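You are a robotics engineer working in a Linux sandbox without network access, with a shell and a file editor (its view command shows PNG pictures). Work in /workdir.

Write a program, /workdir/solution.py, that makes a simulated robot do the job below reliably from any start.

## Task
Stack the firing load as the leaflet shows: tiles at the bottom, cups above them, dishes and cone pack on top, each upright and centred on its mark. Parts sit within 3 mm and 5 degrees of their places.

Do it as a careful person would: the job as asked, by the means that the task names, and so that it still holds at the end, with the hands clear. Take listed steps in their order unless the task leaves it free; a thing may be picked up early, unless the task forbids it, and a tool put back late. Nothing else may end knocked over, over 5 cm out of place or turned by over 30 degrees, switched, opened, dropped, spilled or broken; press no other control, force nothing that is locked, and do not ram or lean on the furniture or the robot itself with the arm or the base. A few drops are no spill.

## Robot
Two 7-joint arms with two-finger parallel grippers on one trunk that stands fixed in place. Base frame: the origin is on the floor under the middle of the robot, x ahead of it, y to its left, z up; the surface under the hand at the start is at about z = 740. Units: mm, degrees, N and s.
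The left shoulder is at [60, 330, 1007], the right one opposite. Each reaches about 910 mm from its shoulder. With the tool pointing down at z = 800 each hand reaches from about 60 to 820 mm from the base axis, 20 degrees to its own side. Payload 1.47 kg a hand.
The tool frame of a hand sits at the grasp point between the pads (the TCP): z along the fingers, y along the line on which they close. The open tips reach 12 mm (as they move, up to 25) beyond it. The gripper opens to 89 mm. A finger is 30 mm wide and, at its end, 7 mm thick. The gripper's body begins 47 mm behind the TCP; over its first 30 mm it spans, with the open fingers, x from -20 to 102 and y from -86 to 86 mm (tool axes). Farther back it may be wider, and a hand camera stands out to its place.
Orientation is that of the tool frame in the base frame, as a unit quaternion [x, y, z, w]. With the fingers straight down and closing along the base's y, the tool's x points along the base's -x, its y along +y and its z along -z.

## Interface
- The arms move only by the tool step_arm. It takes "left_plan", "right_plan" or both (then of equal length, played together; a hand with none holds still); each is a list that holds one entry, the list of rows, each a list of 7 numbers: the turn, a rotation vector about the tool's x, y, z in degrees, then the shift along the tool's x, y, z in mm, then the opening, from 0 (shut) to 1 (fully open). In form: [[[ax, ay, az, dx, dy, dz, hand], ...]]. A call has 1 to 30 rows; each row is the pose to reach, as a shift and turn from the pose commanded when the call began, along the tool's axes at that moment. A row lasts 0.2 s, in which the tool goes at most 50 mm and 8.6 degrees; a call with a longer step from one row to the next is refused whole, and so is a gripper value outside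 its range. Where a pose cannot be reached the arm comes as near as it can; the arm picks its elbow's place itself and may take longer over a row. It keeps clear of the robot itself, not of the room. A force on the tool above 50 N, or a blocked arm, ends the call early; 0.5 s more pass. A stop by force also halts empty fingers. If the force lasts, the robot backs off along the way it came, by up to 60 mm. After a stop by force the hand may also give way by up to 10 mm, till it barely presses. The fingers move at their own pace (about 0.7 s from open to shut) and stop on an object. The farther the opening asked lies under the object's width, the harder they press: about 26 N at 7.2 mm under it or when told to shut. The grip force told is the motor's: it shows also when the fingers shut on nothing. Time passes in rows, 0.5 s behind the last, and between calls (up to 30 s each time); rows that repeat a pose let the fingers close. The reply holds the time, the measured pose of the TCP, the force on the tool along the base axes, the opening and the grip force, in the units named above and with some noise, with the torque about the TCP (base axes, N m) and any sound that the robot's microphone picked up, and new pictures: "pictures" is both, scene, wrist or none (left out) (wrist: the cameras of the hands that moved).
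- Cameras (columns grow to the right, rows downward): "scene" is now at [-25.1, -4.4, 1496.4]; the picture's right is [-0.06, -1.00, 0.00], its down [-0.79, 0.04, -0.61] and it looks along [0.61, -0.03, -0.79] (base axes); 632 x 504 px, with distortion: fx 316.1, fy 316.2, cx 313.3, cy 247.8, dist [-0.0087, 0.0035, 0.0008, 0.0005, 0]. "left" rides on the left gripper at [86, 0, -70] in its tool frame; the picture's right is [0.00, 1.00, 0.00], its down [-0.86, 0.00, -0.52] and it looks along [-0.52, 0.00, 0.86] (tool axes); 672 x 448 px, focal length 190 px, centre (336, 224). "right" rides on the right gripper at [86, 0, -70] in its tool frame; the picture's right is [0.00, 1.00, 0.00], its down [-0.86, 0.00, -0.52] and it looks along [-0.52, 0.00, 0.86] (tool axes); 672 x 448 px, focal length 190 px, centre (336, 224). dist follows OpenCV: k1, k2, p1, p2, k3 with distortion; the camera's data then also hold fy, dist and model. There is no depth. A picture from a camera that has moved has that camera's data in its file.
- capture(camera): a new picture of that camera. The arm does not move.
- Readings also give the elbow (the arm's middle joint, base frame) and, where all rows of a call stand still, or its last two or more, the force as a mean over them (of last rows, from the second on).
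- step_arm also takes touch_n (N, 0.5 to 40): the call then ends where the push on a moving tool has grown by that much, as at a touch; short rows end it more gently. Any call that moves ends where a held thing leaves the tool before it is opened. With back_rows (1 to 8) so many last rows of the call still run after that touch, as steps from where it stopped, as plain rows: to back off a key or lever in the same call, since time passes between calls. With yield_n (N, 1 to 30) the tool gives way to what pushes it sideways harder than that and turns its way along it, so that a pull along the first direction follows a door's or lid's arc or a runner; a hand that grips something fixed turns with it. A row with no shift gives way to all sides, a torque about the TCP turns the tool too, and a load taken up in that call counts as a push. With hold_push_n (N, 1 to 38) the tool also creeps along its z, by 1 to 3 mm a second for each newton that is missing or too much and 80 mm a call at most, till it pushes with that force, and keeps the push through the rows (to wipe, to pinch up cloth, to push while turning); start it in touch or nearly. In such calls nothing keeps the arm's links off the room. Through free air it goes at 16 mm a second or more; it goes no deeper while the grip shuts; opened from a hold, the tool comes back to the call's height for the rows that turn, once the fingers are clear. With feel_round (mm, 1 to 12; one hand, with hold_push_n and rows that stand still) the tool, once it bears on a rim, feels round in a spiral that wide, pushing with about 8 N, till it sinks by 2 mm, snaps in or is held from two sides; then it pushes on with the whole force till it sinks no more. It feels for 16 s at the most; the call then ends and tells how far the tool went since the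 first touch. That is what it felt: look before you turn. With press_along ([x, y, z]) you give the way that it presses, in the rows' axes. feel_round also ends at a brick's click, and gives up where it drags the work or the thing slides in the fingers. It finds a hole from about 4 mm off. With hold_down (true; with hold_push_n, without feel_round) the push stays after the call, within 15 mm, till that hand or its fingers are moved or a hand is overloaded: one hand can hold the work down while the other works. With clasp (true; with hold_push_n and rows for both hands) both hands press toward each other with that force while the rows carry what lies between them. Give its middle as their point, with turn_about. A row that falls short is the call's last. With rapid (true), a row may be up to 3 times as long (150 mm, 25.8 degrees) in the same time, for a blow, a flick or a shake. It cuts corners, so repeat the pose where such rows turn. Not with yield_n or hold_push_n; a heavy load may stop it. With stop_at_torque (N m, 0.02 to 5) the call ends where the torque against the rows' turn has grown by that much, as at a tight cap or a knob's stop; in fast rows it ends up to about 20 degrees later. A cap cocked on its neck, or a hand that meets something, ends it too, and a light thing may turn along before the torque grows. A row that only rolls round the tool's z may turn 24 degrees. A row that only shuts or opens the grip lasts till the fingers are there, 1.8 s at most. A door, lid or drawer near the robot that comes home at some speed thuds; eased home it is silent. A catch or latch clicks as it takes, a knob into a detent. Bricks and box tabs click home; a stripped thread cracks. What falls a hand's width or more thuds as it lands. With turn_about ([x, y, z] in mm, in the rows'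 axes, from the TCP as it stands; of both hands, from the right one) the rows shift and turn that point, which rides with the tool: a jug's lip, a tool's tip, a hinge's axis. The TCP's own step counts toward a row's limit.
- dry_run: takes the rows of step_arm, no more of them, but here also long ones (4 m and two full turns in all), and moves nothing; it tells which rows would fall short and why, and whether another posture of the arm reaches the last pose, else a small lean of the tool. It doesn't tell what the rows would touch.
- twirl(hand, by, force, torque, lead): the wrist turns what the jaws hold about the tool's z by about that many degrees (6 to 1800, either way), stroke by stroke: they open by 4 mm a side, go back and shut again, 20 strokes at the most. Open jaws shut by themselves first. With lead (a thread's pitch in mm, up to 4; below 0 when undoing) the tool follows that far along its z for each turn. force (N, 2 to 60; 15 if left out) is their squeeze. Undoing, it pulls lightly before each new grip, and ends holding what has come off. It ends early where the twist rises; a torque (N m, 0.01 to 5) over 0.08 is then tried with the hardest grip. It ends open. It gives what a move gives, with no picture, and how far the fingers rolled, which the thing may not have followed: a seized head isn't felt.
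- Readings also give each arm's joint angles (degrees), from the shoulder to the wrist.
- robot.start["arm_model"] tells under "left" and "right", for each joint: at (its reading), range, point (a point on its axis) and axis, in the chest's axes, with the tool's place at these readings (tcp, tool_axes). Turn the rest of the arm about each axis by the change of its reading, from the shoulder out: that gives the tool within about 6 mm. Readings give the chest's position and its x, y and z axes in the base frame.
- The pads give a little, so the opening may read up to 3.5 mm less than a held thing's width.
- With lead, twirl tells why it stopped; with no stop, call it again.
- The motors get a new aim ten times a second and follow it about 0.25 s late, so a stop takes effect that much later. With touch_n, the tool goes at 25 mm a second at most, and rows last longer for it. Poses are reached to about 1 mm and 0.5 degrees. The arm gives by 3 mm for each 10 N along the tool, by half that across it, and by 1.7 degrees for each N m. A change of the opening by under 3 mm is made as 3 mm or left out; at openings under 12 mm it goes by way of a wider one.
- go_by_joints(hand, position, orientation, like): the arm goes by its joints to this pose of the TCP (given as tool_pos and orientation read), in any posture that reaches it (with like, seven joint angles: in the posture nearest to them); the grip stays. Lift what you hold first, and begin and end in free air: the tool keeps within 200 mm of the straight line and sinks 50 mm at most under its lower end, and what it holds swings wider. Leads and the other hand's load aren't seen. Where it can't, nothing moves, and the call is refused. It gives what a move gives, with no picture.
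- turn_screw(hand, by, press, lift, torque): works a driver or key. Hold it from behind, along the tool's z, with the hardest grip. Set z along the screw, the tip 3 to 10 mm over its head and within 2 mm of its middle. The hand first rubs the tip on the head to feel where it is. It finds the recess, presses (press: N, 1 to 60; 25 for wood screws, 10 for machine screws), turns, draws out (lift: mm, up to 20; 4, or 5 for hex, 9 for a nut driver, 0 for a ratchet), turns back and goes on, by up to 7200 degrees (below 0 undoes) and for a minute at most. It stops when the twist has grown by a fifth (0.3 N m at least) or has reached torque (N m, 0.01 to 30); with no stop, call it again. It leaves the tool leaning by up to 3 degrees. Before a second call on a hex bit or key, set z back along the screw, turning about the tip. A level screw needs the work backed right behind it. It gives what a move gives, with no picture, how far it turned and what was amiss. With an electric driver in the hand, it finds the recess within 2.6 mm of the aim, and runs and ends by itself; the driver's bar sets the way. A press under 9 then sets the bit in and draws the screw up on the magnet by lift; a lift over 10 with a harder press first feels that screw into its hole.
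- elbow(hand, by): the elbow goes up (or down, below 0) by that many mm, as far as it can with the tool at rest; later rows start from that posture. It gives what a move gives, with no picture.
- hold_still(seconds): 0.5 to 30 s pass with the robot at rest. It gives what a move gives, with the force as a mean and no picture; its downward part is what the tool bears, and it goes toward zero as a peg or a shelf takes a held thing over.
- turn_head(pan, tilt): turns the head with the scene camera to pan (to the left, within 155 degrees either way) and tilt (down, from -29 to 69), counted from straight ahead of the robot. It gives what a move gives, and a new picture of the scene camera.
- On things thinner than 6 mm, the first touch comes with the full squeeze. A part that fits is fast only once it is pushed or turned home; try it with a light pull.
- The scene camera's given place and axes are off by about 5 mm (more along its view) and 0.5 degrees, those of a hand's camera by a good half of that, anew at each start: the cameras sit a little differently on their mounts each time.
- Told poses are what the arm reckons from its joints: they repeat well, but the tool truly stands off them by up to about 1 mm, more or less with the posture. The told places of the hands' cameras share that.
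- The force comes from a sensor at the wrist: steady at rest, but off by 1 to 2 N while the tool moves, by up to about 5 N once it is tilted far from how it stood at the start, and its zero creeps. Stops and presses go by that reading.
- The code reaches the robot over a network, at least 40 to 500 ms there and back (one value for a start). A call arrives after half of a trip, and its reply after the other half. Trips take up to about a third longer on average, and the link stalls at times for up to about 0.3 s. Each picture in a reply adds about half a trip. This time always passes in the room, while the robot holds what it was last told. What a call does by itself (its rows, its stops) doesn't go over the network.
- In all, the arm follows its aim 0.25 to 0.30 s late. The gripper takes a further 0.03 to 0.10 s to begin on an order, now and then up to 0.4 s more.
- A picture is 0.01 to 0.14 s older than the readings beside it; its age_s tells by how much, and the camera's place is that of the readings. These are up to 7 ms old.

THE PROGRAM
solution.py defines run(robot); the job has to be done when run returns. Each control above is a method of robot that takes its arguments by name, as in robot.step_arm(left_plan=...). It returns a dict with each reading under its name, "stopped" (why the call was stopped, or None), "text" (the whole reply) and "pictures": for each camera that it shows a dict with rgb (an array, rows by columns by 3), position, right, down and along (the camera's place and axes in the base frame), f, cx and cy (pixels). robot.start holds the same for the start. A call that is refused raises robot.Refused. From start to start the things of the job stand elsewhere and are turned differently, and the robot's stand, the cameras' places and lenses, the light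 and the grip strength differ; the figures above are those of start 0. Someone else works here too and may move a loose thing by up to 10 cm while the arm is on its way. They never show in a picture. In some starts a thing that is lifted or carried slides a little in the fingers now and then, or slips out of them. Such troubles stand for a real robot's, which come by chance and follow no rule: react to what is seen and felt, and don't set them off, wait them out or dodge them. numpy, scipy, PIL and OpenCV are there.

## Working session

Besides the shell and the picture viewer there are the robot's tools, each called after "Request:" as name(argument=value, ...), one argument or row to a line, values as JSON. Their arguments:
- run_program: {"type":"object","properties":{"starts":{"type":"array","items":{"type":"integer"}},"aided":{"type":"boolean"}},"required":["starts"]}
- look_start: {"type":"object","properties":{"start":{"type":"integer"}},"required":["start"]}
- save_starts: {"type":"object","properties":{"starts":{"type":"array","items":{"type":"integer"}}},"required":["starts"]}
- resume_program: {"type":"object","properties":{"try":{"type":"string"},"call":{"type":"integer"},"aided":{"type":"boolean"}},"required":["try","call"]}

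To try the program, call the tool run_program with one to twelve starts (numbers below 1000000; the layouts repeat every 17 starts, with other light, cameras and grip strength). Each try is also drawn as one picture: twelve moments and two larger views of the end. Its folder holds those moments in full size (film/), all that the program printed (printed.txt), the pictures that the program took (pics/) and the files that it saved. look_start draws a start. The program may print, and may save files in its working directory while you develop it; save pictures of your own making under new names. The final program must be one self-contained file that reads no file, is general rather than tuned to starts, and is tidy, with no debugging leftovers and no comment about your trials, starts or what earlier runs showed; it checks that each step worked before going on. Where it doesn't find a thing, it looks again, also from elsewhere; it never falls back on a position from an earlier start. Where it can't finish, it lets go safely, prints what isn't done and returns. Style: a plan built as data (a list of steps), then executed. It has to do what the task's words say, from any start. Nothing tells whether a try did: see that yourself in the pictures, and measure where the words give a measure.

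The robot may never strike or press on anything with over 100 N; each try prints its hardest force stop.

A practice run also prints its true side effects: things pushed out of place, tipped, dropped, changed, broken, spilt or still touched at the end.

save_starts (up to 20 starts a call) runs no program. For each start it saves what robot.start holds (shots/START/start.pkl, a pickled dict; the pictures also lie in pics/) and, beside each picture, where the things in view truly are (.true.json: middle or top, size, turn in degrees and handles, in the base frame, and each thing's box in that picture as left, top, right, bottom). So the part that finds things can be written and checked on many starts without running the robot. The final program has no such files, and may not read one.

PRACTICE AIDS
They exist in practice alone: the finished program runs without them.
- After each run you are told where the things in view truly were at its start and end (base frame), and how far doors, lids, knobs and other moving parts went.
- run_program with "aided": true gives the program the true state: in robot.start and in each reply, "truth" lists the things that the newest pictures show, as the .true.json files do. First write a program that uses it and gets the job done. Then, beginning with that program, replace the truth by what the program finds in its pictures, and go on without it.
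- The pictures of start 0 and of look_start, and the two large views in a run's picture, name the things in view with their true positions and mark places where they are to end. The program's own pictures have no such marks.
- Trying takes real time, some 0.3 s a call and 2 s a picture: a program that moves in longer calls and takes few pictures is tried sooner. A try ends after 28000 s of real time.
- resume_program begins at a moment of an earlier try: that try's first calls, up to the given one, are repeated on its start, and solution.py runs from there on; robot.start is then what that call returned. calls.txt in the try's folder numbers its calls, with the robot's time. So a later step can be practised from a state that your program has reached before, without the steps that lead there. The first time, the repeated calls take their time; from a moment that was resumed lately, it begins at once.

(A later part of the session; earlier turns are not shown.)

```bash
cd /workdir; cat src/30_hand.py src/40_find.py
```

```text
# ------------------------------------------------------------------------------------------
# The hands
# ------------------------------------------------------------------------------------------

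FULL_OPENING = 88.7
FINGERS_DOWN = np.diag([-1.0, 1.0, -1.0])
ARM_LENGTH = 649.0            # from the shoulder to the wrist, stretched
WRIST_BACK, WRIST_ASIDE = 247.0, 76.0
ROLL_RANGE = (-8.0, 325.0)    # of the hand's yaw against the bearing from its shoulder
EASY_POSTURE = [-100.0, 35.0, 120.0, 120.0, -25.0, 85.0, -135.0]   # in it no joint's stop limits the reach ahead


class Setback(Exception):
    """Something did not go as it should; the step is begun anew after a fresh look."""


def tool_axes(yaw, lean=0.0):
    """Fingers down, leaning about the closing line; above zero the camera's side goes down."""
    return turn(yaw * UP) @ FINGERS_DOWN @ turn((0, -lean, 0))


def tool_yaw(frame):
    return yaw_of(frame[:3, :3] @ FINGERS_DOWN)


def tip_reach(opening):
    """How far the fingertips reach beyond the TCP; they swing on links."""
    return np.sqrt(55.0 ** 2 - (opening / 2 - 8.9) ** 2) - 29.6


def gripper_boxes(opening):
    """The gripper as boxes in the tool's axes: (x from, x to, y from, y to, z from, z to)."""
    tip, inner = tip_reach(opening), opening / 2
    finger = [(-15.0, 15.0, inner, inner + 7.0, tip - 38.0, tip),
              (-9.0, 9.0, inner + 7.0, inner + 13.0, tip - 38.0, tip - 9.0),
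              (-15.0, 15.0, inner + 2.0, inner + 22.0, tip - 60.0, tip - 38.0),
              (-15.0, 15.0, inner + 22.0, inner + 36.0, tip - 70.0, tip - 50.0)]
    mirrored = [(x0, x1, -y1, -y0, z0, z1) for x0, x1, y0, y1, z0, z1 in finger]
    return finger + mirrored + [(-22.0, 26.0, -inner - 44.0, inner + 44.0, -77.0, -47.0)]


@lru_cache(maxsize=64)
def gripper_points(opening):
    """Points all over the gripper, its camera and the wrist behind them."""
    boxes = gripper_boxes(opening) + [(26.0, 104.0, -26.0, 26.0, -77.0, -47.0),
                                      (26.0, 114.0, -24.0, 24.0, -110.0, -77.0),
                                      (-24.0, 24.0, -72.0, 72.0, -110.0, -77.0)]
    points = [ring(42.0, -80.0, 12)] + [ring(58.0, -back, 24) for back in (80.0, 115.0, 160.0, 220.0, 290.0)]
    for box in boxes:
        spacing = 8.0 if box[5] > -40 else 16.0 if box[5] > -60 else 32.0
        axes = [np.linspace(box[i], box[i + 1], int((box[i + 1] - box[i]) / spacing) + 2) for i in (0, 2, 4)]
        grid = np.stack(np.meshgrid(*axes), -1).reshape(-1, 3)
        on_edge = (np.isclose(grid, box[0::2]) | np.isclose(grid, box[1::2]))
        points.append(grid[(on_edge.sum(1) > 1) | np.isclose(grid[:, 2], box[5])])
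    return np.vstack(points)


class Hand:
    """One arm: its readings, straight moves of its tool, its grip and its camera."""

    def __init__(self, robot, name):
        self.robot, self.name = robot, name
        self.side = 1.0 if name == "left" else -1.0
        self.mount = np.zeros(6)
        self.asked = FULL_OPENING
        self.read(robot.start)
        self.aim = self.pose
        chest = pose(robot.start["chest position"], np.array(robot.start["chest axes"], float).T)
        self.shoulder = apply(chest, robot.start["arm_model"][name]["point"][0])
        self.held = None        # the thing in the fingers
        self.in_hand = None     # its pose in the tool's axes
        self.held_width = 0.0
        self.taken_from = None
        self.missed = []        # poses that the tool did not get to
        self.eased = False

    def read(self, reply):
        self.pose = pose(reply[self.name + "_tool_pos"],
                         Rotation.from_quat(reply[self.name + "_orientation"]).as_matrix())
        self.opening = float(reply[self.name + "_gripper_width"])
        self.force = np.array(reply[self.name + "_wrist_force"], float)
        self.joints = list(reply[self.name + "_joint angles"])
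        self.stopped = reply.get("stopped")

    @property
    def cramped(self):
        """Whether the arm may be in a posture in which a joint's stop limits its reach."""
        return not self.eased or self.joints[1] < 0 < self.joints[0]

    @property
    def holding(self):
        return self.held is not None and abs(self.opening - self.held_width) < 4.0

    @property
    def load(self):
        """The pose of what it holds."""
        return self.pose @ self.in_hand

    def bringing(self, target, height):
        """The tool's pose when what it holds is that high over the target."""
        return shifted(target, height * UP) @ inverse(self.in_hand)

    def picture(self, data):
        blockers = []
        for x0, x1, y0, y1, z0, z1 in gripper_boxes(self.opening):
            frame = self.pose @ pose(((x0 + x1) / 2, (y0 + y1) / 2, 0))
            blockers.append((frame, Solid((x1 - x0) / 2 + 1.0, (y1 - y0) / 2 + 1.0, z0 - 1.0, z1 + 1.0)))
        return Picture(data, self.mount, self, blockers)

    def look(self):
        return self.picture(self.robot.capture(camera=self.name)["pictures"][self.name])

    def roll(self, frame):
        """The tool's yaw, unwrapped in the way that the wrist turns."""
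        bearing = np.degrees(np.arctan2(*(frame[:2, 3] - self.shoulder[:2])[::-1]))
        middle = np.mean(ROLL_RANGE)
        against = wrap(self.side * (tool_yaw(frame) - bearing) - middle) + middle
        return bearing + self.side * against, against

    def spare_reach(self, frame):
        """By how much the arm could still stretch at this pose; below zero it is out of reach."""
        if not ROLL_RANGE[0] <= self.roll(frame)[1] <= ROLL_RANGE[1]:
            return -1000.0
        to_wrist = frame[:3, 3] - WRIST_BACK * frame[:3, 2] - self.shoulder
        along = to_wrist @ frame[:3, 2]
        aside = np.linalg.norm(to_wrist - along * frame[:3, 2]) - WRIST_ASIDE
        return ARM_LENGTH - float(np.hypot(along, aside))

    def row(self, frame):
        shift = apply(inverse(self.aim), frame[:3, 3])
        return [*map(float, turn_between(self.aim, frame)), *map(float, shift), float(self.asked / FULL_OPENING)]

    def reaches(self, *frames):
        """Asks the robot whether the tool would get through these poses."""
        way = [f for a, b in zip((self.aim, *frames), frames) for f in self.between(a, b, 400.0, 60.0)]
        try:
            return "fall short" not in self.robot.dry_run(**{self.name + "_plan": [[self.row(f) for f in way]]})["text"]
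        except self.robot.Refused:
            return False

    def between(self, start, end, speed, spin):
        """Poses, one a row, on the straight way from one pose to another."""
        yaws = self.roll(start)[0], self.roll(end)[0]
        tilts = [turn(-yaw * UP) @ frame[:3, :3] for yaw, frame in zip(yaws, (start, end))]
        swing = Rotation.from_matrix(tilts[0].T @ tilts[1]).as_rotvec(degrees=True)
        shift = end[:3, 3] - start[:3, 3]
        angle = np.hypot(yaws[1] - yaws[0], np.linalg.norm(swing))
        count = int(np.ceil(max(np.linalg.norm(shift) / speed, angle / spin, 1e-6)))
        return [pose(start[:3, 3] + t * shift, turn((yaws[0] + t * (yaws[1] - yaws[0])) * UP) @ tilts[0] @ turn(t * swing))
                for t in np.arange(1, count + 1) / count]

    def play(self, frames, **options):
        """Runs through the poses; False if the robot ended the move early."""
        while frames:
            rows = list(takewhile(lambda row: np.linalg.norm(row[:3]) < 160, map(self.row, frames[:30])))
            self.read(self.robot.step_arm(**{self.name + "_plan": [rows]}, **options))
            reached, frames = frames[len(rows) - 1], frames[len(rows):]
            error = np.concatenate([self.pose[:3, 3] - reached[:3, 3], reached[:3, :3] @ turn_between(reached, self.pose)])
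            if self.stopped:
                note(self.name, "stopped:", self.stopped, self.pose[:3, 3], self.force)  # DBG
                self.aim = self.pose
                return False
            # Rows count from the pose last asked for, so only a part of the error is taken over.
            self.aim = nudged(reached, 0.4 * error)
            if np.linalg.norm(error[:3]) > 5 or np.linalg.norm(error[3:]) > 3:
                note(self.name, "fell short", error)  # DBG
                self.aim, self.stopped = self.pose, "it fell short"
                return False
        return True

    def move(self, *targets, speed=35.0, spin=7.5, **options):
        frames, start = [], self.aim
        for target in targets:
            frames += self.between(start, target, speed, spin)
            start = target
        return self.play(frames + [start], **options)

    def go(self, *targets, **options):
        if not self.move(*targets, **options):
            if self.holding or not self.held:
                self.missed.append(targets[-1])
            raise Setback(f"the {self.name} hand stopped on its way: {self.stopped}")

    def ease(self, frame):
        """Goes by the joints to a pose in free air, and takes up the easy posture there."""
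        self.read(self.robot.go_by_joints(hand=self.name, position=frame[:3, 3].tolist(), like=EASY_POSTURE,
                                          orientation=Rotation.from_matrix(frame[:3, :3]).as_quat().tolist()))
        self.aim, self.eased = self.pose, True

    def settle(self, target, within=0.45):
        """Goes to a pose nearby, and corrects till it is there."""
        for _ in range(4):
            self.go(target, speed=8.0, spin=2.0)
            if gap(self.pose, target) < within and np.linalg.norm(turn_between(self.pose, target)) < 0.4:
                return

    def grip(self, opening):
        self.asked = float(np.clip(opening, 0, FULL_OPENING))
        return self.play([self.aim] * 2)

    def renew_hold(self):
        """Reads the grip anew.  A part that has slid down may still hang by its thin upper end."""
        self.grip(0.0)
        if not self.holding and self.opening > 3.0:
            tips = apply(self.pose, tip_reach(self.opening) * UP)[2]
            shoulder = apply(self.load, self.held.kind.solids[0].high * UP)[2]
            self.in_hand = inverse(self.pose) @ shifted(self.load, (tips - shoulder) * UP)
            self.held_width = self.opening


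# ------------------------------------------------------------------------------------------
# Finding the parts on the table
# ------------------------------------------------------------------------------------------

CELL = 2.0
MAP_CORNER = np.array([200.0, -720.0])
MAP_SIZE = (420, 720)       # cells along x and y
WORK_AREA = ((270.0, 790.0), (-600.0, 560.0))
TALL = 350.0                # taken as the height of whatever can't be seen over


def to_cells(points):
    return (points[..., :2] - MAP_CORNER) / CELL


def to_picture(picture, z):
    """The homography from the cells, at a height, to the pixels."""
    to_base = np.array([(CELL, 0, MAP_CORNER[0]), (0, CELL, MAP_CORNER[1]), (0, 0, z), (0, 0, 1)])
    return picture.lens @ inverse(picture.camera)[:3] @ to_base


def footprint(corners):
    """The cells under a convex body."""
    cover = np.zeros(MAP_SIZE[::-1], np.uint8)
    cv2.fillConvexPoly(cover, cv2.convexHull(np.round(to_cells(corners)).astype(np.int32)), 1)
    return cover


def nearest(pictures, frame, count=6):
    """The pictures that show a spot from nearest by."""
    return sorted(pictures, key=lambda p: gap(p.camera, frame) + 1000.0 * (not p.sees(frame[None, :3, 3])[0]))[:count]


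def summits(score, count, least, apart):
    """The highest cells of a map, at least that far apart, as (value, cell)."""
    for _ in range(count):
        cell = np.unravel_index(score.argmax(), score.shape)
        if score[cell] < least:
            return
        yield float(score[cell]), cell
        cv2.circle(score, (int(cell[1]), int(cell[0])), int(apart / CELL), -9.0, -1)


def blur(image, sigma):
    return cv2.GaussianBlur(image, (0, 0), sigma).reshape(image.shape)


def tones(picture, on_table):
    """Warmth, greenness and lightness of each pixel against those of the bare table round it."""
    logs = np.log(blur(picture.rgb.astype(np.float32), 0.7) + 8)
    full = logs @ np.array([(1, -0.5, 1 / 3), (0, 1, 1 / 3), (-1, -0.5, 1 / 3)], np.float32)
    small, on_table = full[2::4, 2::4], on_table[2::4, 2::4]
    shown = small[on_table] if on_table.any() else small.reshape(-1, 3)
    shown = shown[shown[:, 2] > np.median(shown[:, 2]) - 0.5]
    bare = usual = np.median(shown[shown[:, 0] <= np.percentile(shown[:, 0], 60)], axis=0)
    for spread in ((0.08, 0.025, 0.25), (0.05, 0.02, 0.2), (0.05, 0.02, 0.2)):
        trust = (on_table * np.exp(-0.5 * (((small - bare) / spread) ** 2).sum(-1))).astype(np.float32)[..., None]
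        total, weight = (blur(image, 7) + 0.05 * blur(image, 25) for image in (trust * small, trust))
        bare = (total + 0.002 * usual) / (weight + 0.002)
    return full - cv2.resize(bare, (picture.width, picture.height))


def share(tone, colour):
    """How surely each pixel shows the colour, from 0 to 255."""
    low, high = np.array(COLOURS[colour], np.float32).T
    inside = np.clip(np.minimum(tone - low, high - tone) / (4 * np.array(COLOUR_BLUR, np.float32)) + 0.5, 0, 1)
    return np.uint8(255.4 * inside[..., 0] * inside[..., 1] * inside[..., 2])


class Survey:
    """Pictures from several sides, merged into level maps of how much each spot shows a colour."""

    def __init__(self, pictures, table_z, known=()):
        self.pictures, self.table_z = pictures, table_z
        self.things, self.layers = list(known), {}
        self.steepness, self.weights, self.shares = [], [], []
        for picture in pictures:
            pixels = np.stack(np.meshgrid(np.arange(picture.width), np.arange(picture.height)), -1)
            ground = picture.ground(pixels, table_z)
            weight = np.uint8(np.ceil(255 * unit(ground - picture.eye)[..., 2] ** 2))
            for frame, solid in picture.blockers:
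                picture.blank(weight, apply(frame, solid.corners()))
            on_table = (weight > 0) & (np.abs(ground[..., :2] - (530.0, 0.0)) < (220.0, 600.0)).all(-1)
            tone = tones(picture, on_table)
            self.steepness.append(weight)
            self.shares.append({colour: share(tone, colour) for colour in COLOURS})
            self.shares[-1]["light"] = np.uint8(np.clip(100 + 100 * tone[..., 2], 0, 255))

    def focus(self, z):
        """Leaves out the pixels of the things found so far that stand higher than z."""
        self.leave_out([thing for thing in self.things if thing.top > z + 4.0])

    def leave_out(self, things):
        self.layers, self.weights = {}, [weight.copy() for weight in self.steepness]
        for thing in things:
            for (picture, weight), solid in product(zip(self.pictures, self.weights), thing.kind.solids):
                picture.blank(weight, apply(thing.pose, solid.corners(2.0)))

    def merged(self, images, z):
        total = np.zeros(MAP_SIZE[::-1], np.float32)
        for picture, image in zip(self.pictures, images):
            total += cv2.warpPerspective(image, to_picture(picture, z), MAP_SIZE, flags=cv2.INTER_LINEAR | cv2.WARP_INVERSE_MAP)
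        return total / 255

    def layer(self, colour, z, doubt=0.05):
        if (colour, z) not in self.layers:
            shown = (cv2.multiply(w, shares[colour], scale=1 / 255) for w, shares in zip(self.weights, self.shares))
            self.layers[colour, z] = self.merged(shown, z) / (self.merged(self.weights, z) + doubt)
        return self.layers[colour, z]

    def likeness(self, kind, z):
        """For each cell, how much it looks like a part standing there at best, and at which yaw."""
        best, yaws = np.full(MAP_SIZE[::-1], -9.0, np.float32), np.zeros(MAP_SIZE[::-1], np.float32)
        half = int(max(np.linalg.norm(patch.points[:, :2], axis=1).max() for patch in kind.patches) / CELL) + 1
        for yaw in np.arange(0.0, kind.symmetry or 1.0, 6.0):
            kernels = {}
            for patch in kind.patches:
                kernel = kernels.setdefault((patch.colour, z + round(patch.points[0, 2])), np.zeros((2 * half + 1,) * 2))
                cells = np.round(apply(upright(0, 0, 0, yaw), patch.points) / CELL).astype(int) + half
                np.add.at(kernel, (cells[:, 1], cells[:, 0]), patch.weight / len(cells))
            score = sum(cv2.filter2D(self.layer(*key), -1, kernel) for key, kernel in kernels.items())
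            yaws[score > best] = yaw
            best = np.maximum(best, score)
        return blur(best, 0.7), yaws

    def standing(self, kind, count):
        """The likeliest spots for a part upright on the table, as (likeness, fit of its outlines, kind)."""
        score, yaws = self.likeness(kind, self.table_z)
        for likeness, cell in summits(score, count, 0.55, 1.8 * kind.solids[0].narrow):
            spot = upright(*(MAP_CORNER + CELL * np.array(cell[::-1])), self.table_z, yaws[cell])
            found = fit(kind, spot, nearest(self.pictures, spot), spans=(5.0, 5.0, 5.0), others=self.things)
            note("  candidate", kind.name, likeness, found.pose[:3, 3], yaw_of(found.pose), found.match, found.seen)  # DBG
            yield likeness, found, kind

    def resemblance(self, kind, rotations, middles, pictures):
        """For many poses of a part, how well the pictures show its skin there, and not just beside it."""
        shown, total, spilt, beside = np.zeros((4, len(middles)))
        views = [(picture.lens @ inverse(picture.camera)[:3], weights, shares,
                  np.einsum("nji,nj->ni", rotations, unit(picture.eye - middles)).astype(np.float32))
                 for picture, weights, shares in zip(self.pictures, self.weights, self.shares) if picture in pictures]

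        def look(patch, out):
            faces = np.broadcast_to(patch.faces, patch.points.shape).astype(np.float32)
            points = ((patch.points + out * faces - kind.middle) @ rotations.transpose(0, 2, 1) + middles[:, None]).astype(np.float32)
            for projection, weights, shares, toward in views:
                pixels = cv2.perspectiveTransform(points, projection)
                yield toward @ faces.T, sample(weights, pixels, cv2.BORDER_CONSTANT) / 255, sample(shares[patch.colour], pixels) / 255

        for patch in kind.skin:
            for facing, weight, there in look(patch, 0.0):
                weight *= np.clip(3 * facing, 0, 1)
                shown += patch.weight * (weight * there).sum(1)
                total += max(patch.weight, 0) * weight.sum(1)
            for facing, weight, there in look(patch, 5.0) if patch.weight > 0 and patch.colour != "white" else ():
                weight *= np.clip(2 - 5 * np.abs(facing), 0, 1)
                spilt += (weight * there).sum(1)
                beside += weight.sum(1)
        lowest = ((kind.corners() - kind.middle) @ rotations[:, 2].T).min(0) + middles[:, 2]
        return shown / (total + 15.0) - 0.6 * spilt / (beside + 15.0) - 0.03 * np.maximum(self.table_z - 1.5 - lowest, 0)

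    def evolve(self, kind, spot, pictures):
        """The pose near a spot that best shows a part's skin, and how well.  Many random poses are
        each improved by random steps, and the worse ones are dropped on the way."""
        random, size = np.random.default_rng(0), np.linalg.norm(kind.corners() - kind.middle, axis=1).max()
        turns = Rotation.from_quat(random.normal(size=(60, 4)) * ((0.1, 0.1, 1, 1) if kind is SHELF else 1))
        middles = np.tile(spot, (60, 1))
        flips = Rotation.from_rotvec(np.pi * np.vstack([np.zeros((30, 3)), np.eye(3)]))
        for spread, count in zip(np.geomspace(0.3, 0.015, 20), np.geomspace(60, 3, 20).astype(int)):
            brood = 1000 // len(middles)
            parents = np.repeat(np.arange(len(middles)), brood)
            changed = np.arange(len(parents)) % brood > 0
            steps = (spread * changed * random.uniform(0.3, 1.5, len(parents)))[:, None] * random.normal(size=(len(parents), 6))
            middles = middles[parents] + min(0.6 * size, 40.0) * steps[:, :3]
            turns = Rotation.from_rotvec(steps[:, 3:]) * turns[parents] * flips[changed * random.integers(len(flips), size=len(parents))]
            scores = self.resemblance(kind, turns.as_matrix(), middles, pictures)
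            best = scores.reshape(-1, brood).argmax(1) + np.arange(0, len(parents), brood)
            best = best[np.argsort(-scores[best])[:count]]
            middles, turns = middles[best], turns[best]
        return float(scores.max()), pose(middles[0], turns[0].as_matrix()) @ pose(-kind.middle)

    def lying(self, kind, count, field):
        """The likeliest poses for a part that lies anyhow, as (likeness, fit of its outlines, kind)."""
        shelves_mislead = any(patch.colour == "clay" for patch in kind.skin)
        self.leave_out([thing for thing in self.things if shelves_mislead or not isinstance(thing.kind, Shelf)])
        for picture, weights in zip(self.pictures, self.weights):
            weights *= cv2.warpPerspective(np.uint8(field), to_picture(picture, self.table_z), weights.shape[::-1])
        levels = np.arange(self.table_z + 10.0, max([self.table_z + 30.0, *(t.top for t in self.things)]) + 15.0, 14.0)
        narrow = kind.solids[0].narrow
        signs = np.array([blur(sum(self.layer(colour, z, 1.0) for colour in kind.signals), 0.3 * narrow) for z in levels])
        for _, cell in summits(signs.max(0) * field, count, 0.1, 50.0):
            spot = pose((*(MAP_CORNER + CELL * np.array(cell[::-1])), levels[signs[:, cell[0], cell[1]].argmax()]))
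            near = nearest(self.pictures, spot, 8)
            likeness, frame = self.evolve(kind, spot[:3, 3], near)
            found = fit_freely(kind, frame, near[:6], self.things)
            note("  lying", kind.name, _, spot[:3, 3], likeness, apply(frame, kind.middle), tilt_of(frame), "fit", apply(found.pose, kind.middle), tilt_of(found.pose), found.match, found.seen)  # DBG
            yield likeness, found, kind

    def shading(self, kind, count, shelf):
        """The likeliest poses for a prop on a shelf, whose colour it shares; its shade gives it away."""
        self.focus(shelf.top)
        bare = footprint(apply(shelf.pose, shelf.kind.solids[0].corners(-5.0))) > 0
        if shelf.kind is SHELF:
            bare &= footprint(apply(shelf.pose, area((-27, 27), (-41, 41), 0.0))) == 0
        for thing in (thing for thing in self.things if thing.top > shelf.top + 4.0):
            bare &= footprint(apply(thing.pose, thing.kind.solids[0].corners(7.0))) == 0
        light = self.layer("light", shelf.top + 4.0, 1e-3)
        shade = blur(np.maximum(np.percentile(light[bare], 35) - light, 0) * bare, 3.0) if bare.any() else 0 * light
        rests = [kind.rest((0, 0, 0))] + [upright(0, 0, 0, yaw) @ kind.rest((90, 0, 0)) for yaw in range(0, 360, 20)]
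        for depth, cell in summits(shade, count, 0.025, 22.0):
            spot = pose((*(MAP_CORNER + CELL * np.array(cell[::-1])), shelf.top))
            near = nearest(self.pictures, spot)
            fits = (fit(kind, spot @ rest, near, SLIDE_AND_TURN, (12.0, 12.0, 10.0), self.things) for rest in rests)
            found = max(fits, key=lambda f: f.match)
            note("  shelf", kind.name, 255 * depth, spot[:3, 3], "fit", apply(found.pose, kind.middle), tilt_of(found.pose), found.match, found.seen)  # DBG
            yield 0.7, found, kind

    def missing(self, kinds=KIT):
        counts = {kind: KIT[kind] - sum(thing.kind is kind for thing in self.things) for kind in kinds}
        return {kind: count for kind, count in counts.items() if count > 0}

    def find_standing(self, kinds, by_colour=False):
        """Takes in the parts of these kinds that stand upright on the table; gives all found so far."""
        if self.missing(kinds):
            self.focus(self.table_z)
            self.accept([candidate for kind, count in self.missing(kinds).items()
                         for candidate in self.standing(kind, count + 2)], by_colour)
        return self.things

    def find_strays(self, kinds, field):
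        """Takes in the parts of these kinds that are still missing, however they lie in the field."""
        shelves = [thing for thing in self.things if isinstance(thing.kind, Shelf) and not thing.fallen]
        shelves = [shelf for shelf in shelves if not any(shelf.bears(other) and not other.fallen for other in shelves)]
        candidates = []
        for kind, count in self.missing(kinds).items():
            candidates += self.lying(kind, count + 3, field)
            for shelf in shelves if isinstance(kind, Prop) else ():
                candidates += self.shading(kind, count + 2, shelf)
        for _, found, kind in candidates:
            found.pose = settled(kind, found.pose, [self.table_z] + [shelf.top for shelf in shelves])
        self.accept(candidates, least=1.3)

    def accept(self, candidates, by_colour=False, least=1.48):
        """Takes in the convincing candidates, best first.  Going by colour alone does for the
        shelves while the cameras aren't calibrated, and the outlines don't yet fit closely."""
        merits = [(likeness + (0.7 if by_colour else found.match * found.good()), Thing(kind, found.pose))
                  for likeness, found, kind in candidates]
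        for merit, thing in sorted(merits, key=lambda pair: -pair[0]):
            if merit >= least and self.missing([thing.kind]) and not any(overlap(thing, other) for other in self.things):
                self.things.append(thing)

    def blocked(self, height):
        """The cells that, at this height, are seen against something else than the table."""
        z = self.table_z + height
        weight = self.merged(self.weights, z)
        return blur(weight / (weight + 0.05) - self.layer("table", z), 1.5) > 0.62

    def surroundings(self):
        """Where the table's top is, and how high at most whatever else there is stands over it."""
        self.focus(self.table_z)
        x, y = np.meshgrid(*(corner + CELL * np.arange(size) for corner, size in zip(MAP_CORNER, MAP_SIZE)))
        covered = self.blocked(0.0)
        before_table = (covered[np.abs(y[:, 0]) < 400].mean(0) > 0.4) & (x[0] < 450)
        floor = x < np.max(x[0][before_table], initial=x.min()) + 8.0
        covered &= ~floor
        heights, rising = np.zeros(covered.shape, np.float32), covered.copy()
        for level in (15.0, 30.0, 55.0, 90.0, 140.0):
            heights[rising] = level
            rising &= self.blocked(level)
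        heights = np.minimum(heights, 45.0 + CELL * cv2.distanceTransform(np.uint8(covered), cv2.DIST_L2, 3))
        # The leaflet is the big thing that stands behind the parts.
        behind = cv2.morphologyEx(np.uint8(covered & (x > 640) & (x < 950)), cv2.MORPH_CLOSE, np.ones((15, 15)))
        for outline in cv2.findContours(behind, cv2.RETR_EXTERNAL, cv2.CHAIN_APPROX_SIMPLE)[0]:
            _, row, _, rows = cv2.boundingRect(outline)
            if rows * CELL > 230 and abs(y[row + rows // 2, 0]) < 420:
                cv2.fillConvexPoly(heights, cv2.convexHull(np.vstack([outline, outline + (60, 0)])), TALL)
        return ~floor & (heights == 0), heights


def settled(kind, frame, levels):
    """A part's pose squared up to a plain rest on one of the level planes, if it is about that."""
    up = frame[2, :3]
    plumb = np.abs(up) == np.abs(up).max() if kind.symmetry or abs(up[2]) > 0.7 else np.array([1, 1, 0])
    rotation = Rotation.align_vectors([UP], [frame[:3, :3] @ (up * plumb)])[0].as_matrix() @ frame[:3, :3]
    square = pose(apply(frame, kind.middle), rotation) @ pose(-kind.middle)
    lowest = apply(square, kind.corners())[:, 2].min()
    square = shifted(square, (min(levels, key=lambda level: abs(level - lowest)) - lowest) * UP)
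    return square if np.abs(apply(square, kind.corners()) - apply(frame, kind.corners())).max() < 4.5 else frame


def overlap(thing, other):
    """Whether one thing would be inside another."""
    body = thing.kind.solids[0]
    return other.kind.solids[0].distance(apply(inverse(other.pose), thing.middle)) < min(0.8 * body.narrow, body.high / 2 - 2.0)


class Table:
    """What is believed to be on the table."""

    def __init__(self):
        self.z = 740.0
        self.things = []
        self.top = np.ones(MAP_SIZE[::-1], bool)
        self.bulk = np.zeros(MAP_SIZE[::-1], np.float32)

    def others(self, *things):
        return [t for t in self.things if t not in things]
```

```bash
cd /workdir; cat src/50_plan.py
```

```text
# ------------------------------------------------------------------------------------------
# Choosing grips and ways that are in reach and clear of everything
# ------------------------------------------------------------------------------------------

MARGINS = (13.0, 9.0, 6.0, 4.0, 2.0)
HOVER = 22.0          # of the fingertips over a part, before they go down round it
LEANS = (0.0, -8.0, 8.0, -14.0, 14.0, -20.0, 20.0, -25.0, 25.0, -30.0, 30.0, -36.0, 36.0, -42.0, 42.0)


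class Relief:
    """How high everything on the table stands, grown by a margin to all sides."""

    def __init__(self, table, without=()):
        self.table = table
        self.things = table.others(*without)
        self.grown = {}

    def heights(self, margin):
        if margin not in self.grown:
            size = 2 * int(margin / CELL) + 1
            heights = cv2.dilate(self.table.bulk, np.ones((size, size), np.uint8)) + np.float32(self.table.z)
            for thing in self.things:
                for solid in thing.kind.solids:
                    corners = apply(thing.pose, solid.corners(margin))
                    top = corners[:, 2].max() - (margin if isinstance(thing.kind, Shelf) else 0.0)
                    heights[(footprint(corners) > 0) & (heights < top)] = top
            self.grown[margin] = heights
        return self.grown[margin]

    def lift_needed(self, points, margin):
        cells = np.round(to_cells(points)).astype(int)
        heights = self.heights(margin)
        below = heights[np.clip(cells[:, 1], 0, heights.shape[0] - 1), np.clip(cells[:, 0], 0, heights.shape[1] - 1)]
        return float((below - points[:, 2]).max())

    def clearance(self, points):
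        if self.lift_needed(points, MARGINS[-1]) >= 0:
            return 0.0
        return next(margin for margin in MARGINS if self.lift_needed(points, margin) < 0)

    def way_over(self, points):
        """The lift that takes the points over everything, and the widest margin that allows one."""
        for margin in MARGINS:
            lift = max(0.0, self.lift_needed(points, margin) + 5.0)
            if points[:, 2].min() + lift < self.table.z + 230.0 or not lift:
                return lift, margin
        return 0.0, 0.0


def standing_grip(kind, yaw, lean):
    """The tool's pose, in a part's axes, when it holds the part upright."""
    axes = tool_axes(yaw, lean)
    tip_z = kind.tip_height + 15.0 * abs(np.sin(np.radians(lean)))
    middle = (kind.tip_height + min(kind.solids[0].high, kind.tip_height + 30.0)) / 2
    tip = middle * UP + axes[:, 2] * (middle - tip_z) / np.cos(np.radians(lean))
    return pose(tip - tip_reach(kind.width(yaw)) * axes[:, 2], axes)


def turning_grip(kind, rolls, yaw, lean):
    """The tool's pose, in a part's axes, when it takes the part at one roll to set it down at
    another; and from how high the part is then let go, for the fingertips to stay clear."""
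    body, reach = kind.solids[0], tip_reach(kind.width(yaw))
    axes = kind.rest(rolls[0])[:3, :3].T @ tool_axes(yaw, lean)
    grip = pose(body.high / 2 * UP + (10.0 - reach) * axes[:, 2], axes)
    for roll, most in zip(rolls, (np.inf, body.high / 2 - 1.0)):
        rest = kind.rest(roll)
        short = max(0.0, 3.0 - apply(rest @ grip, ((-15.0, 0, reach), (15.0, 0, reach)))[:, 2].min())
        grip = shifted(grip, min(short, most) * rest[2, :3])
    return grip, max(0.0, short - most)


def hover_height(thing, tool):
    """How far the tool has to rise for the fingertips to be well over the thing."""
    return max(thing.top - tool[2, 3] + 22.0 + HOVER, 45.0)


def pose_cost(hand, tool, rise, opening, relief):
    """How awkward a pose of the tool is; infinite where it can't be used."""
    spare = min(hand.spare_reach(tool), hand.spare_reach(shifted(tool, rise * UP)))
    clearance = relief.clearance(apply(tool, gripper_points(opening))) if spare > 5.0 else 0.0
    if not clearance:
        return np.inf
    roll = hand.roll(tool)[1]
    near_stop = max(0.0, 15.0 - roll) + max(0.0, roll - 290.0) / 2
    misses = sum(gap(tool, missed) < 30 and np.linalg.norm(turn_between(tool, missed)) < 22 for missed in hand.missed)
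    return (0.12 * max(0.0, 30.0 - spare) + 14.0 / clearance - 14.0 / MARGINS[0] + 0.06 * near_stop + roll / 900.0
            + 4.0 * misses)


@dataclass
class Route:
    """How one hand takes a part, and where it sets it down."""
    cost: float = np.inf
    hand: Hand = None
    width: float = 0.0
    grip: np.ndarray = None       # the tool's pose in the part's axes
    twist: float = 0.0            # by which the part ends turned about its own axis, against the target
    target: np.ndarray = None


def best_route(hands, thing, target, relief, more_lean=0.0):
    """The easiest way to take an upright part to the target."""
    kind, best = thing.kind, Route()
    turns = kind.grip_turns or np.arange(0.0, 360.0, 15.0)
    widths = [kind.width(by) for by in turns]
    for lean in (lean for lean in LEANS if abs(lean) <= kind.max_lean + more_lean):
        lean_cost = abs(lean) * 2.5 / kind.max_lean
        if lean_cost >= best.cost:
            break
        grips = [standing_grip(kind, by, lean) for by in turns]
        hover = hover_height(thing, thing.pose @ grips[0])
        for hand in hands:
            picks, places = ([pose_cost(hand, frame @ grip, hover, width + 2 * kind.room, relief)
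                              for grip, width in zip(grips, widths)] for frame in (thing.pose, target))
            for i, j in product(range(len(turns)), repeat=2):
                twist = turns[j] - turns[i]
                cost = (lean_cost + picks[i] + places[j] + (widths[i] - min(widths)) / 40.0
                        + abs(wrap(yaw_of(thing.pose) - yaw_of(target) - twist)) / 600.0)
                if cost < best.cost and not (kind.symmetry and wrap(twist, kind.symmetry)):
                    best = Route(cost, hand, widths[i], grips[i], twist, target)
    return best


def relay_route(hands, thing, target, relief):
    """The easiest way to a free spot from which a hand can take the part on to the target.
    Its cost is that of both moves."""
    kind, routes = thing.kind, []
    spots = free_spots(kind, relief, np.arange(0.0, kind.symmetry or 1.0, 45.0))
    for spot in sorted(spots, key=lambda spot: gap(spot, thing.pose) + gap(spot, target) + spot[0, 3])[:400:5]:
        onward = best_route(hands, Thing(kind, spot), target, relief)
        first = best_route(hands, thing, spot, relief, 17.0) if np.isfinite(onward.cost) else onward
        if np.isfinite(first.cost):
            routes.append(replace(first, cost=first.cost + onward.cost))
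        if len(routes) > 5:
            break
    return min(routes, key=lambda route: route.cost, default=Route())


def turning_routes(hands, thing, roll, spots, relief):
    """Ways to take a fallen part and set it on one of the spots at that roll, the easiest first."""
    kind, routes = thing.kind, []
    width = kind.width(90.0)
    leans = (0.0, -15.0, 15.0, -30.0, 30.0) if roll == thing.roll else (-60.0, -53.0, -45.0, 30.0, 37.0, 45.0)
    for hand, yaw, lean in product(hands, (90.0, 270.0), leans):
        grip, drop = turning_grip(kind, (thing.roll, roll), yaw, lean)
        tool = thing.pose @ grip
        pick = pose_cost(hand, tool, hover_height(thing, tool), width + 2 * kind.room, relief) + abs(lean) / 100.0
        if np.isfinite(pick) and (kind.rest(roll) @ grip)[2, 2] < -0.45:
            for spot in spots:
                target = shifted(spot @ kind.rest(roll), drop * UP)
                cost = (pick + pose_cost(hand, target @ grip, 60.0, width + 2 * kind.room, relief) + gap(spot, tool) / 300.0
                        + max(0.0, 120.0 - hand.spare_reach(target @ grip)) / 60.0)
                routes.append(Route(cost, hand, width, grip, 0.0, target))
    return sorted((route for route in routes if np.isfinite(route.cost)), key=lambda route: route.cost)


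def free_spots(kind, relief, yaws, roll=0):
    """Level poses on the bare table at which a part would rest with room round it."""
    table, outline = relief.table, apply(kind.rest(roll), outline_points(kind.solids[0], 20.0)) * (1, 1, 0)
    for x, y, yaw in product(np.arange(400.0, 641.0, 40.0), np.arange(-400.0, 401.0, 40.0), yaws):
        spot = upright(x, y, table.z, yaw)
        points = apply(spot, outline)
        cells = np.round(to_cells(points)).astype(int)
        if table.top[cells[:, 1], cells[:, 0]].all() and relief.lift_needed(points, MARGINS[0]) < 1.0:
            yield spot


def way(hand, target, relief):
    """Poses that take the tool, and what it holds, to the target: over the things on the table,
    and before those that are too tall for that."""
    points = np.vstack([gripper_points(round(opening)) for opening in (hand.opening, hand.asked or hand.opening)])
    if hand.held:
        # What is held may slide down in the fingers on the way.
        outline = np.vstack([outline_points(solid) for solid in hand.held.kind.solids])
        sag = hand.held.kind.lead - 14.0
        points = np.vstack([points, apply(hand.in_hand, outline), apply(hand.in_hand, outline - sag * UP)])
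    start, ways = hand.aim, []
    for limit in (np.inf, 660.0, 620.0, 580.0, 540.0, 500.0, 460.0):
        pulls = [max(0.0, end[0, 3] - limit) for end in (start, target)]
        if ways and not any(pulls):
            continue
        corners = [start, shifted(start, (-pulls[0], 0, 0)), shifted(target, (-pulls[1], 0, 0)), target]
        frames = [start] + [frame for a, b in zip(corners, corners[1:]) for frame in hand.between(a, b, 12.0, 5.0)]
        lifts, margins = np.array([relief.way_over(apply(frame, points)) for frame in frames]).T
        # The ends are given; only what lies between them can bar the way.
        free = [gap(frame, start) < 15 or gap(frame, target) < 15 for frame in frames]
        margins = np.where(free, np.maximum(margins, 0.5), margins)
        lifts = maximum_filter1d(lifts, 3)
        lifts = np.minimum(np.maximum.accumulate(lifts), np.maximum.accumulate(lifts[::-1])[::-1])
        lifts = np.array([(lifts - 6.0 * np.abs(np.arange(len(lifts)) - i)).max() for i in range(len(lifts))])
        frames = [shifted(frame, lift * UP) for frame, lift in zip(frames, lifts)]
        shortfall = max(0.0, 5.0 - min(hand.spare_reach(frame) for frame in frames))
        cost = (max(frame[2, 3] for frame in frames) + 0.2 * sum(pulls) + 30.0 * shortfall
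                + np.sum(60.0 / (margins + 0.01) - 60.0 / (MARGINS[0] + 0.01)))
        ways.append((cost, margins.min(), frames))
    _, margin, frames = min(ways, key=lambda option: option[0])
    if not margin:
        hand.missed.append(target)
        raise Setback(f"the {hand.name} hand has no free way")
    return frames[:-1:2] + [frames[-1], target]


def outline_points(solid, grow=0.0):
    if solid.half_y is None:
        return np.vstack([solid.corners(grow), ring(solid.half_x / 2, solid.low, 6)])
    axes = [np.linspace(-half, half, int(half / 10) + 2) for half in (solid.half_x + grow, solid.half_y + grow)]
    return np.stack(np.meshgrid(*axes, (solid.low, solid.high)), -1).reshape(-1, 3)
```

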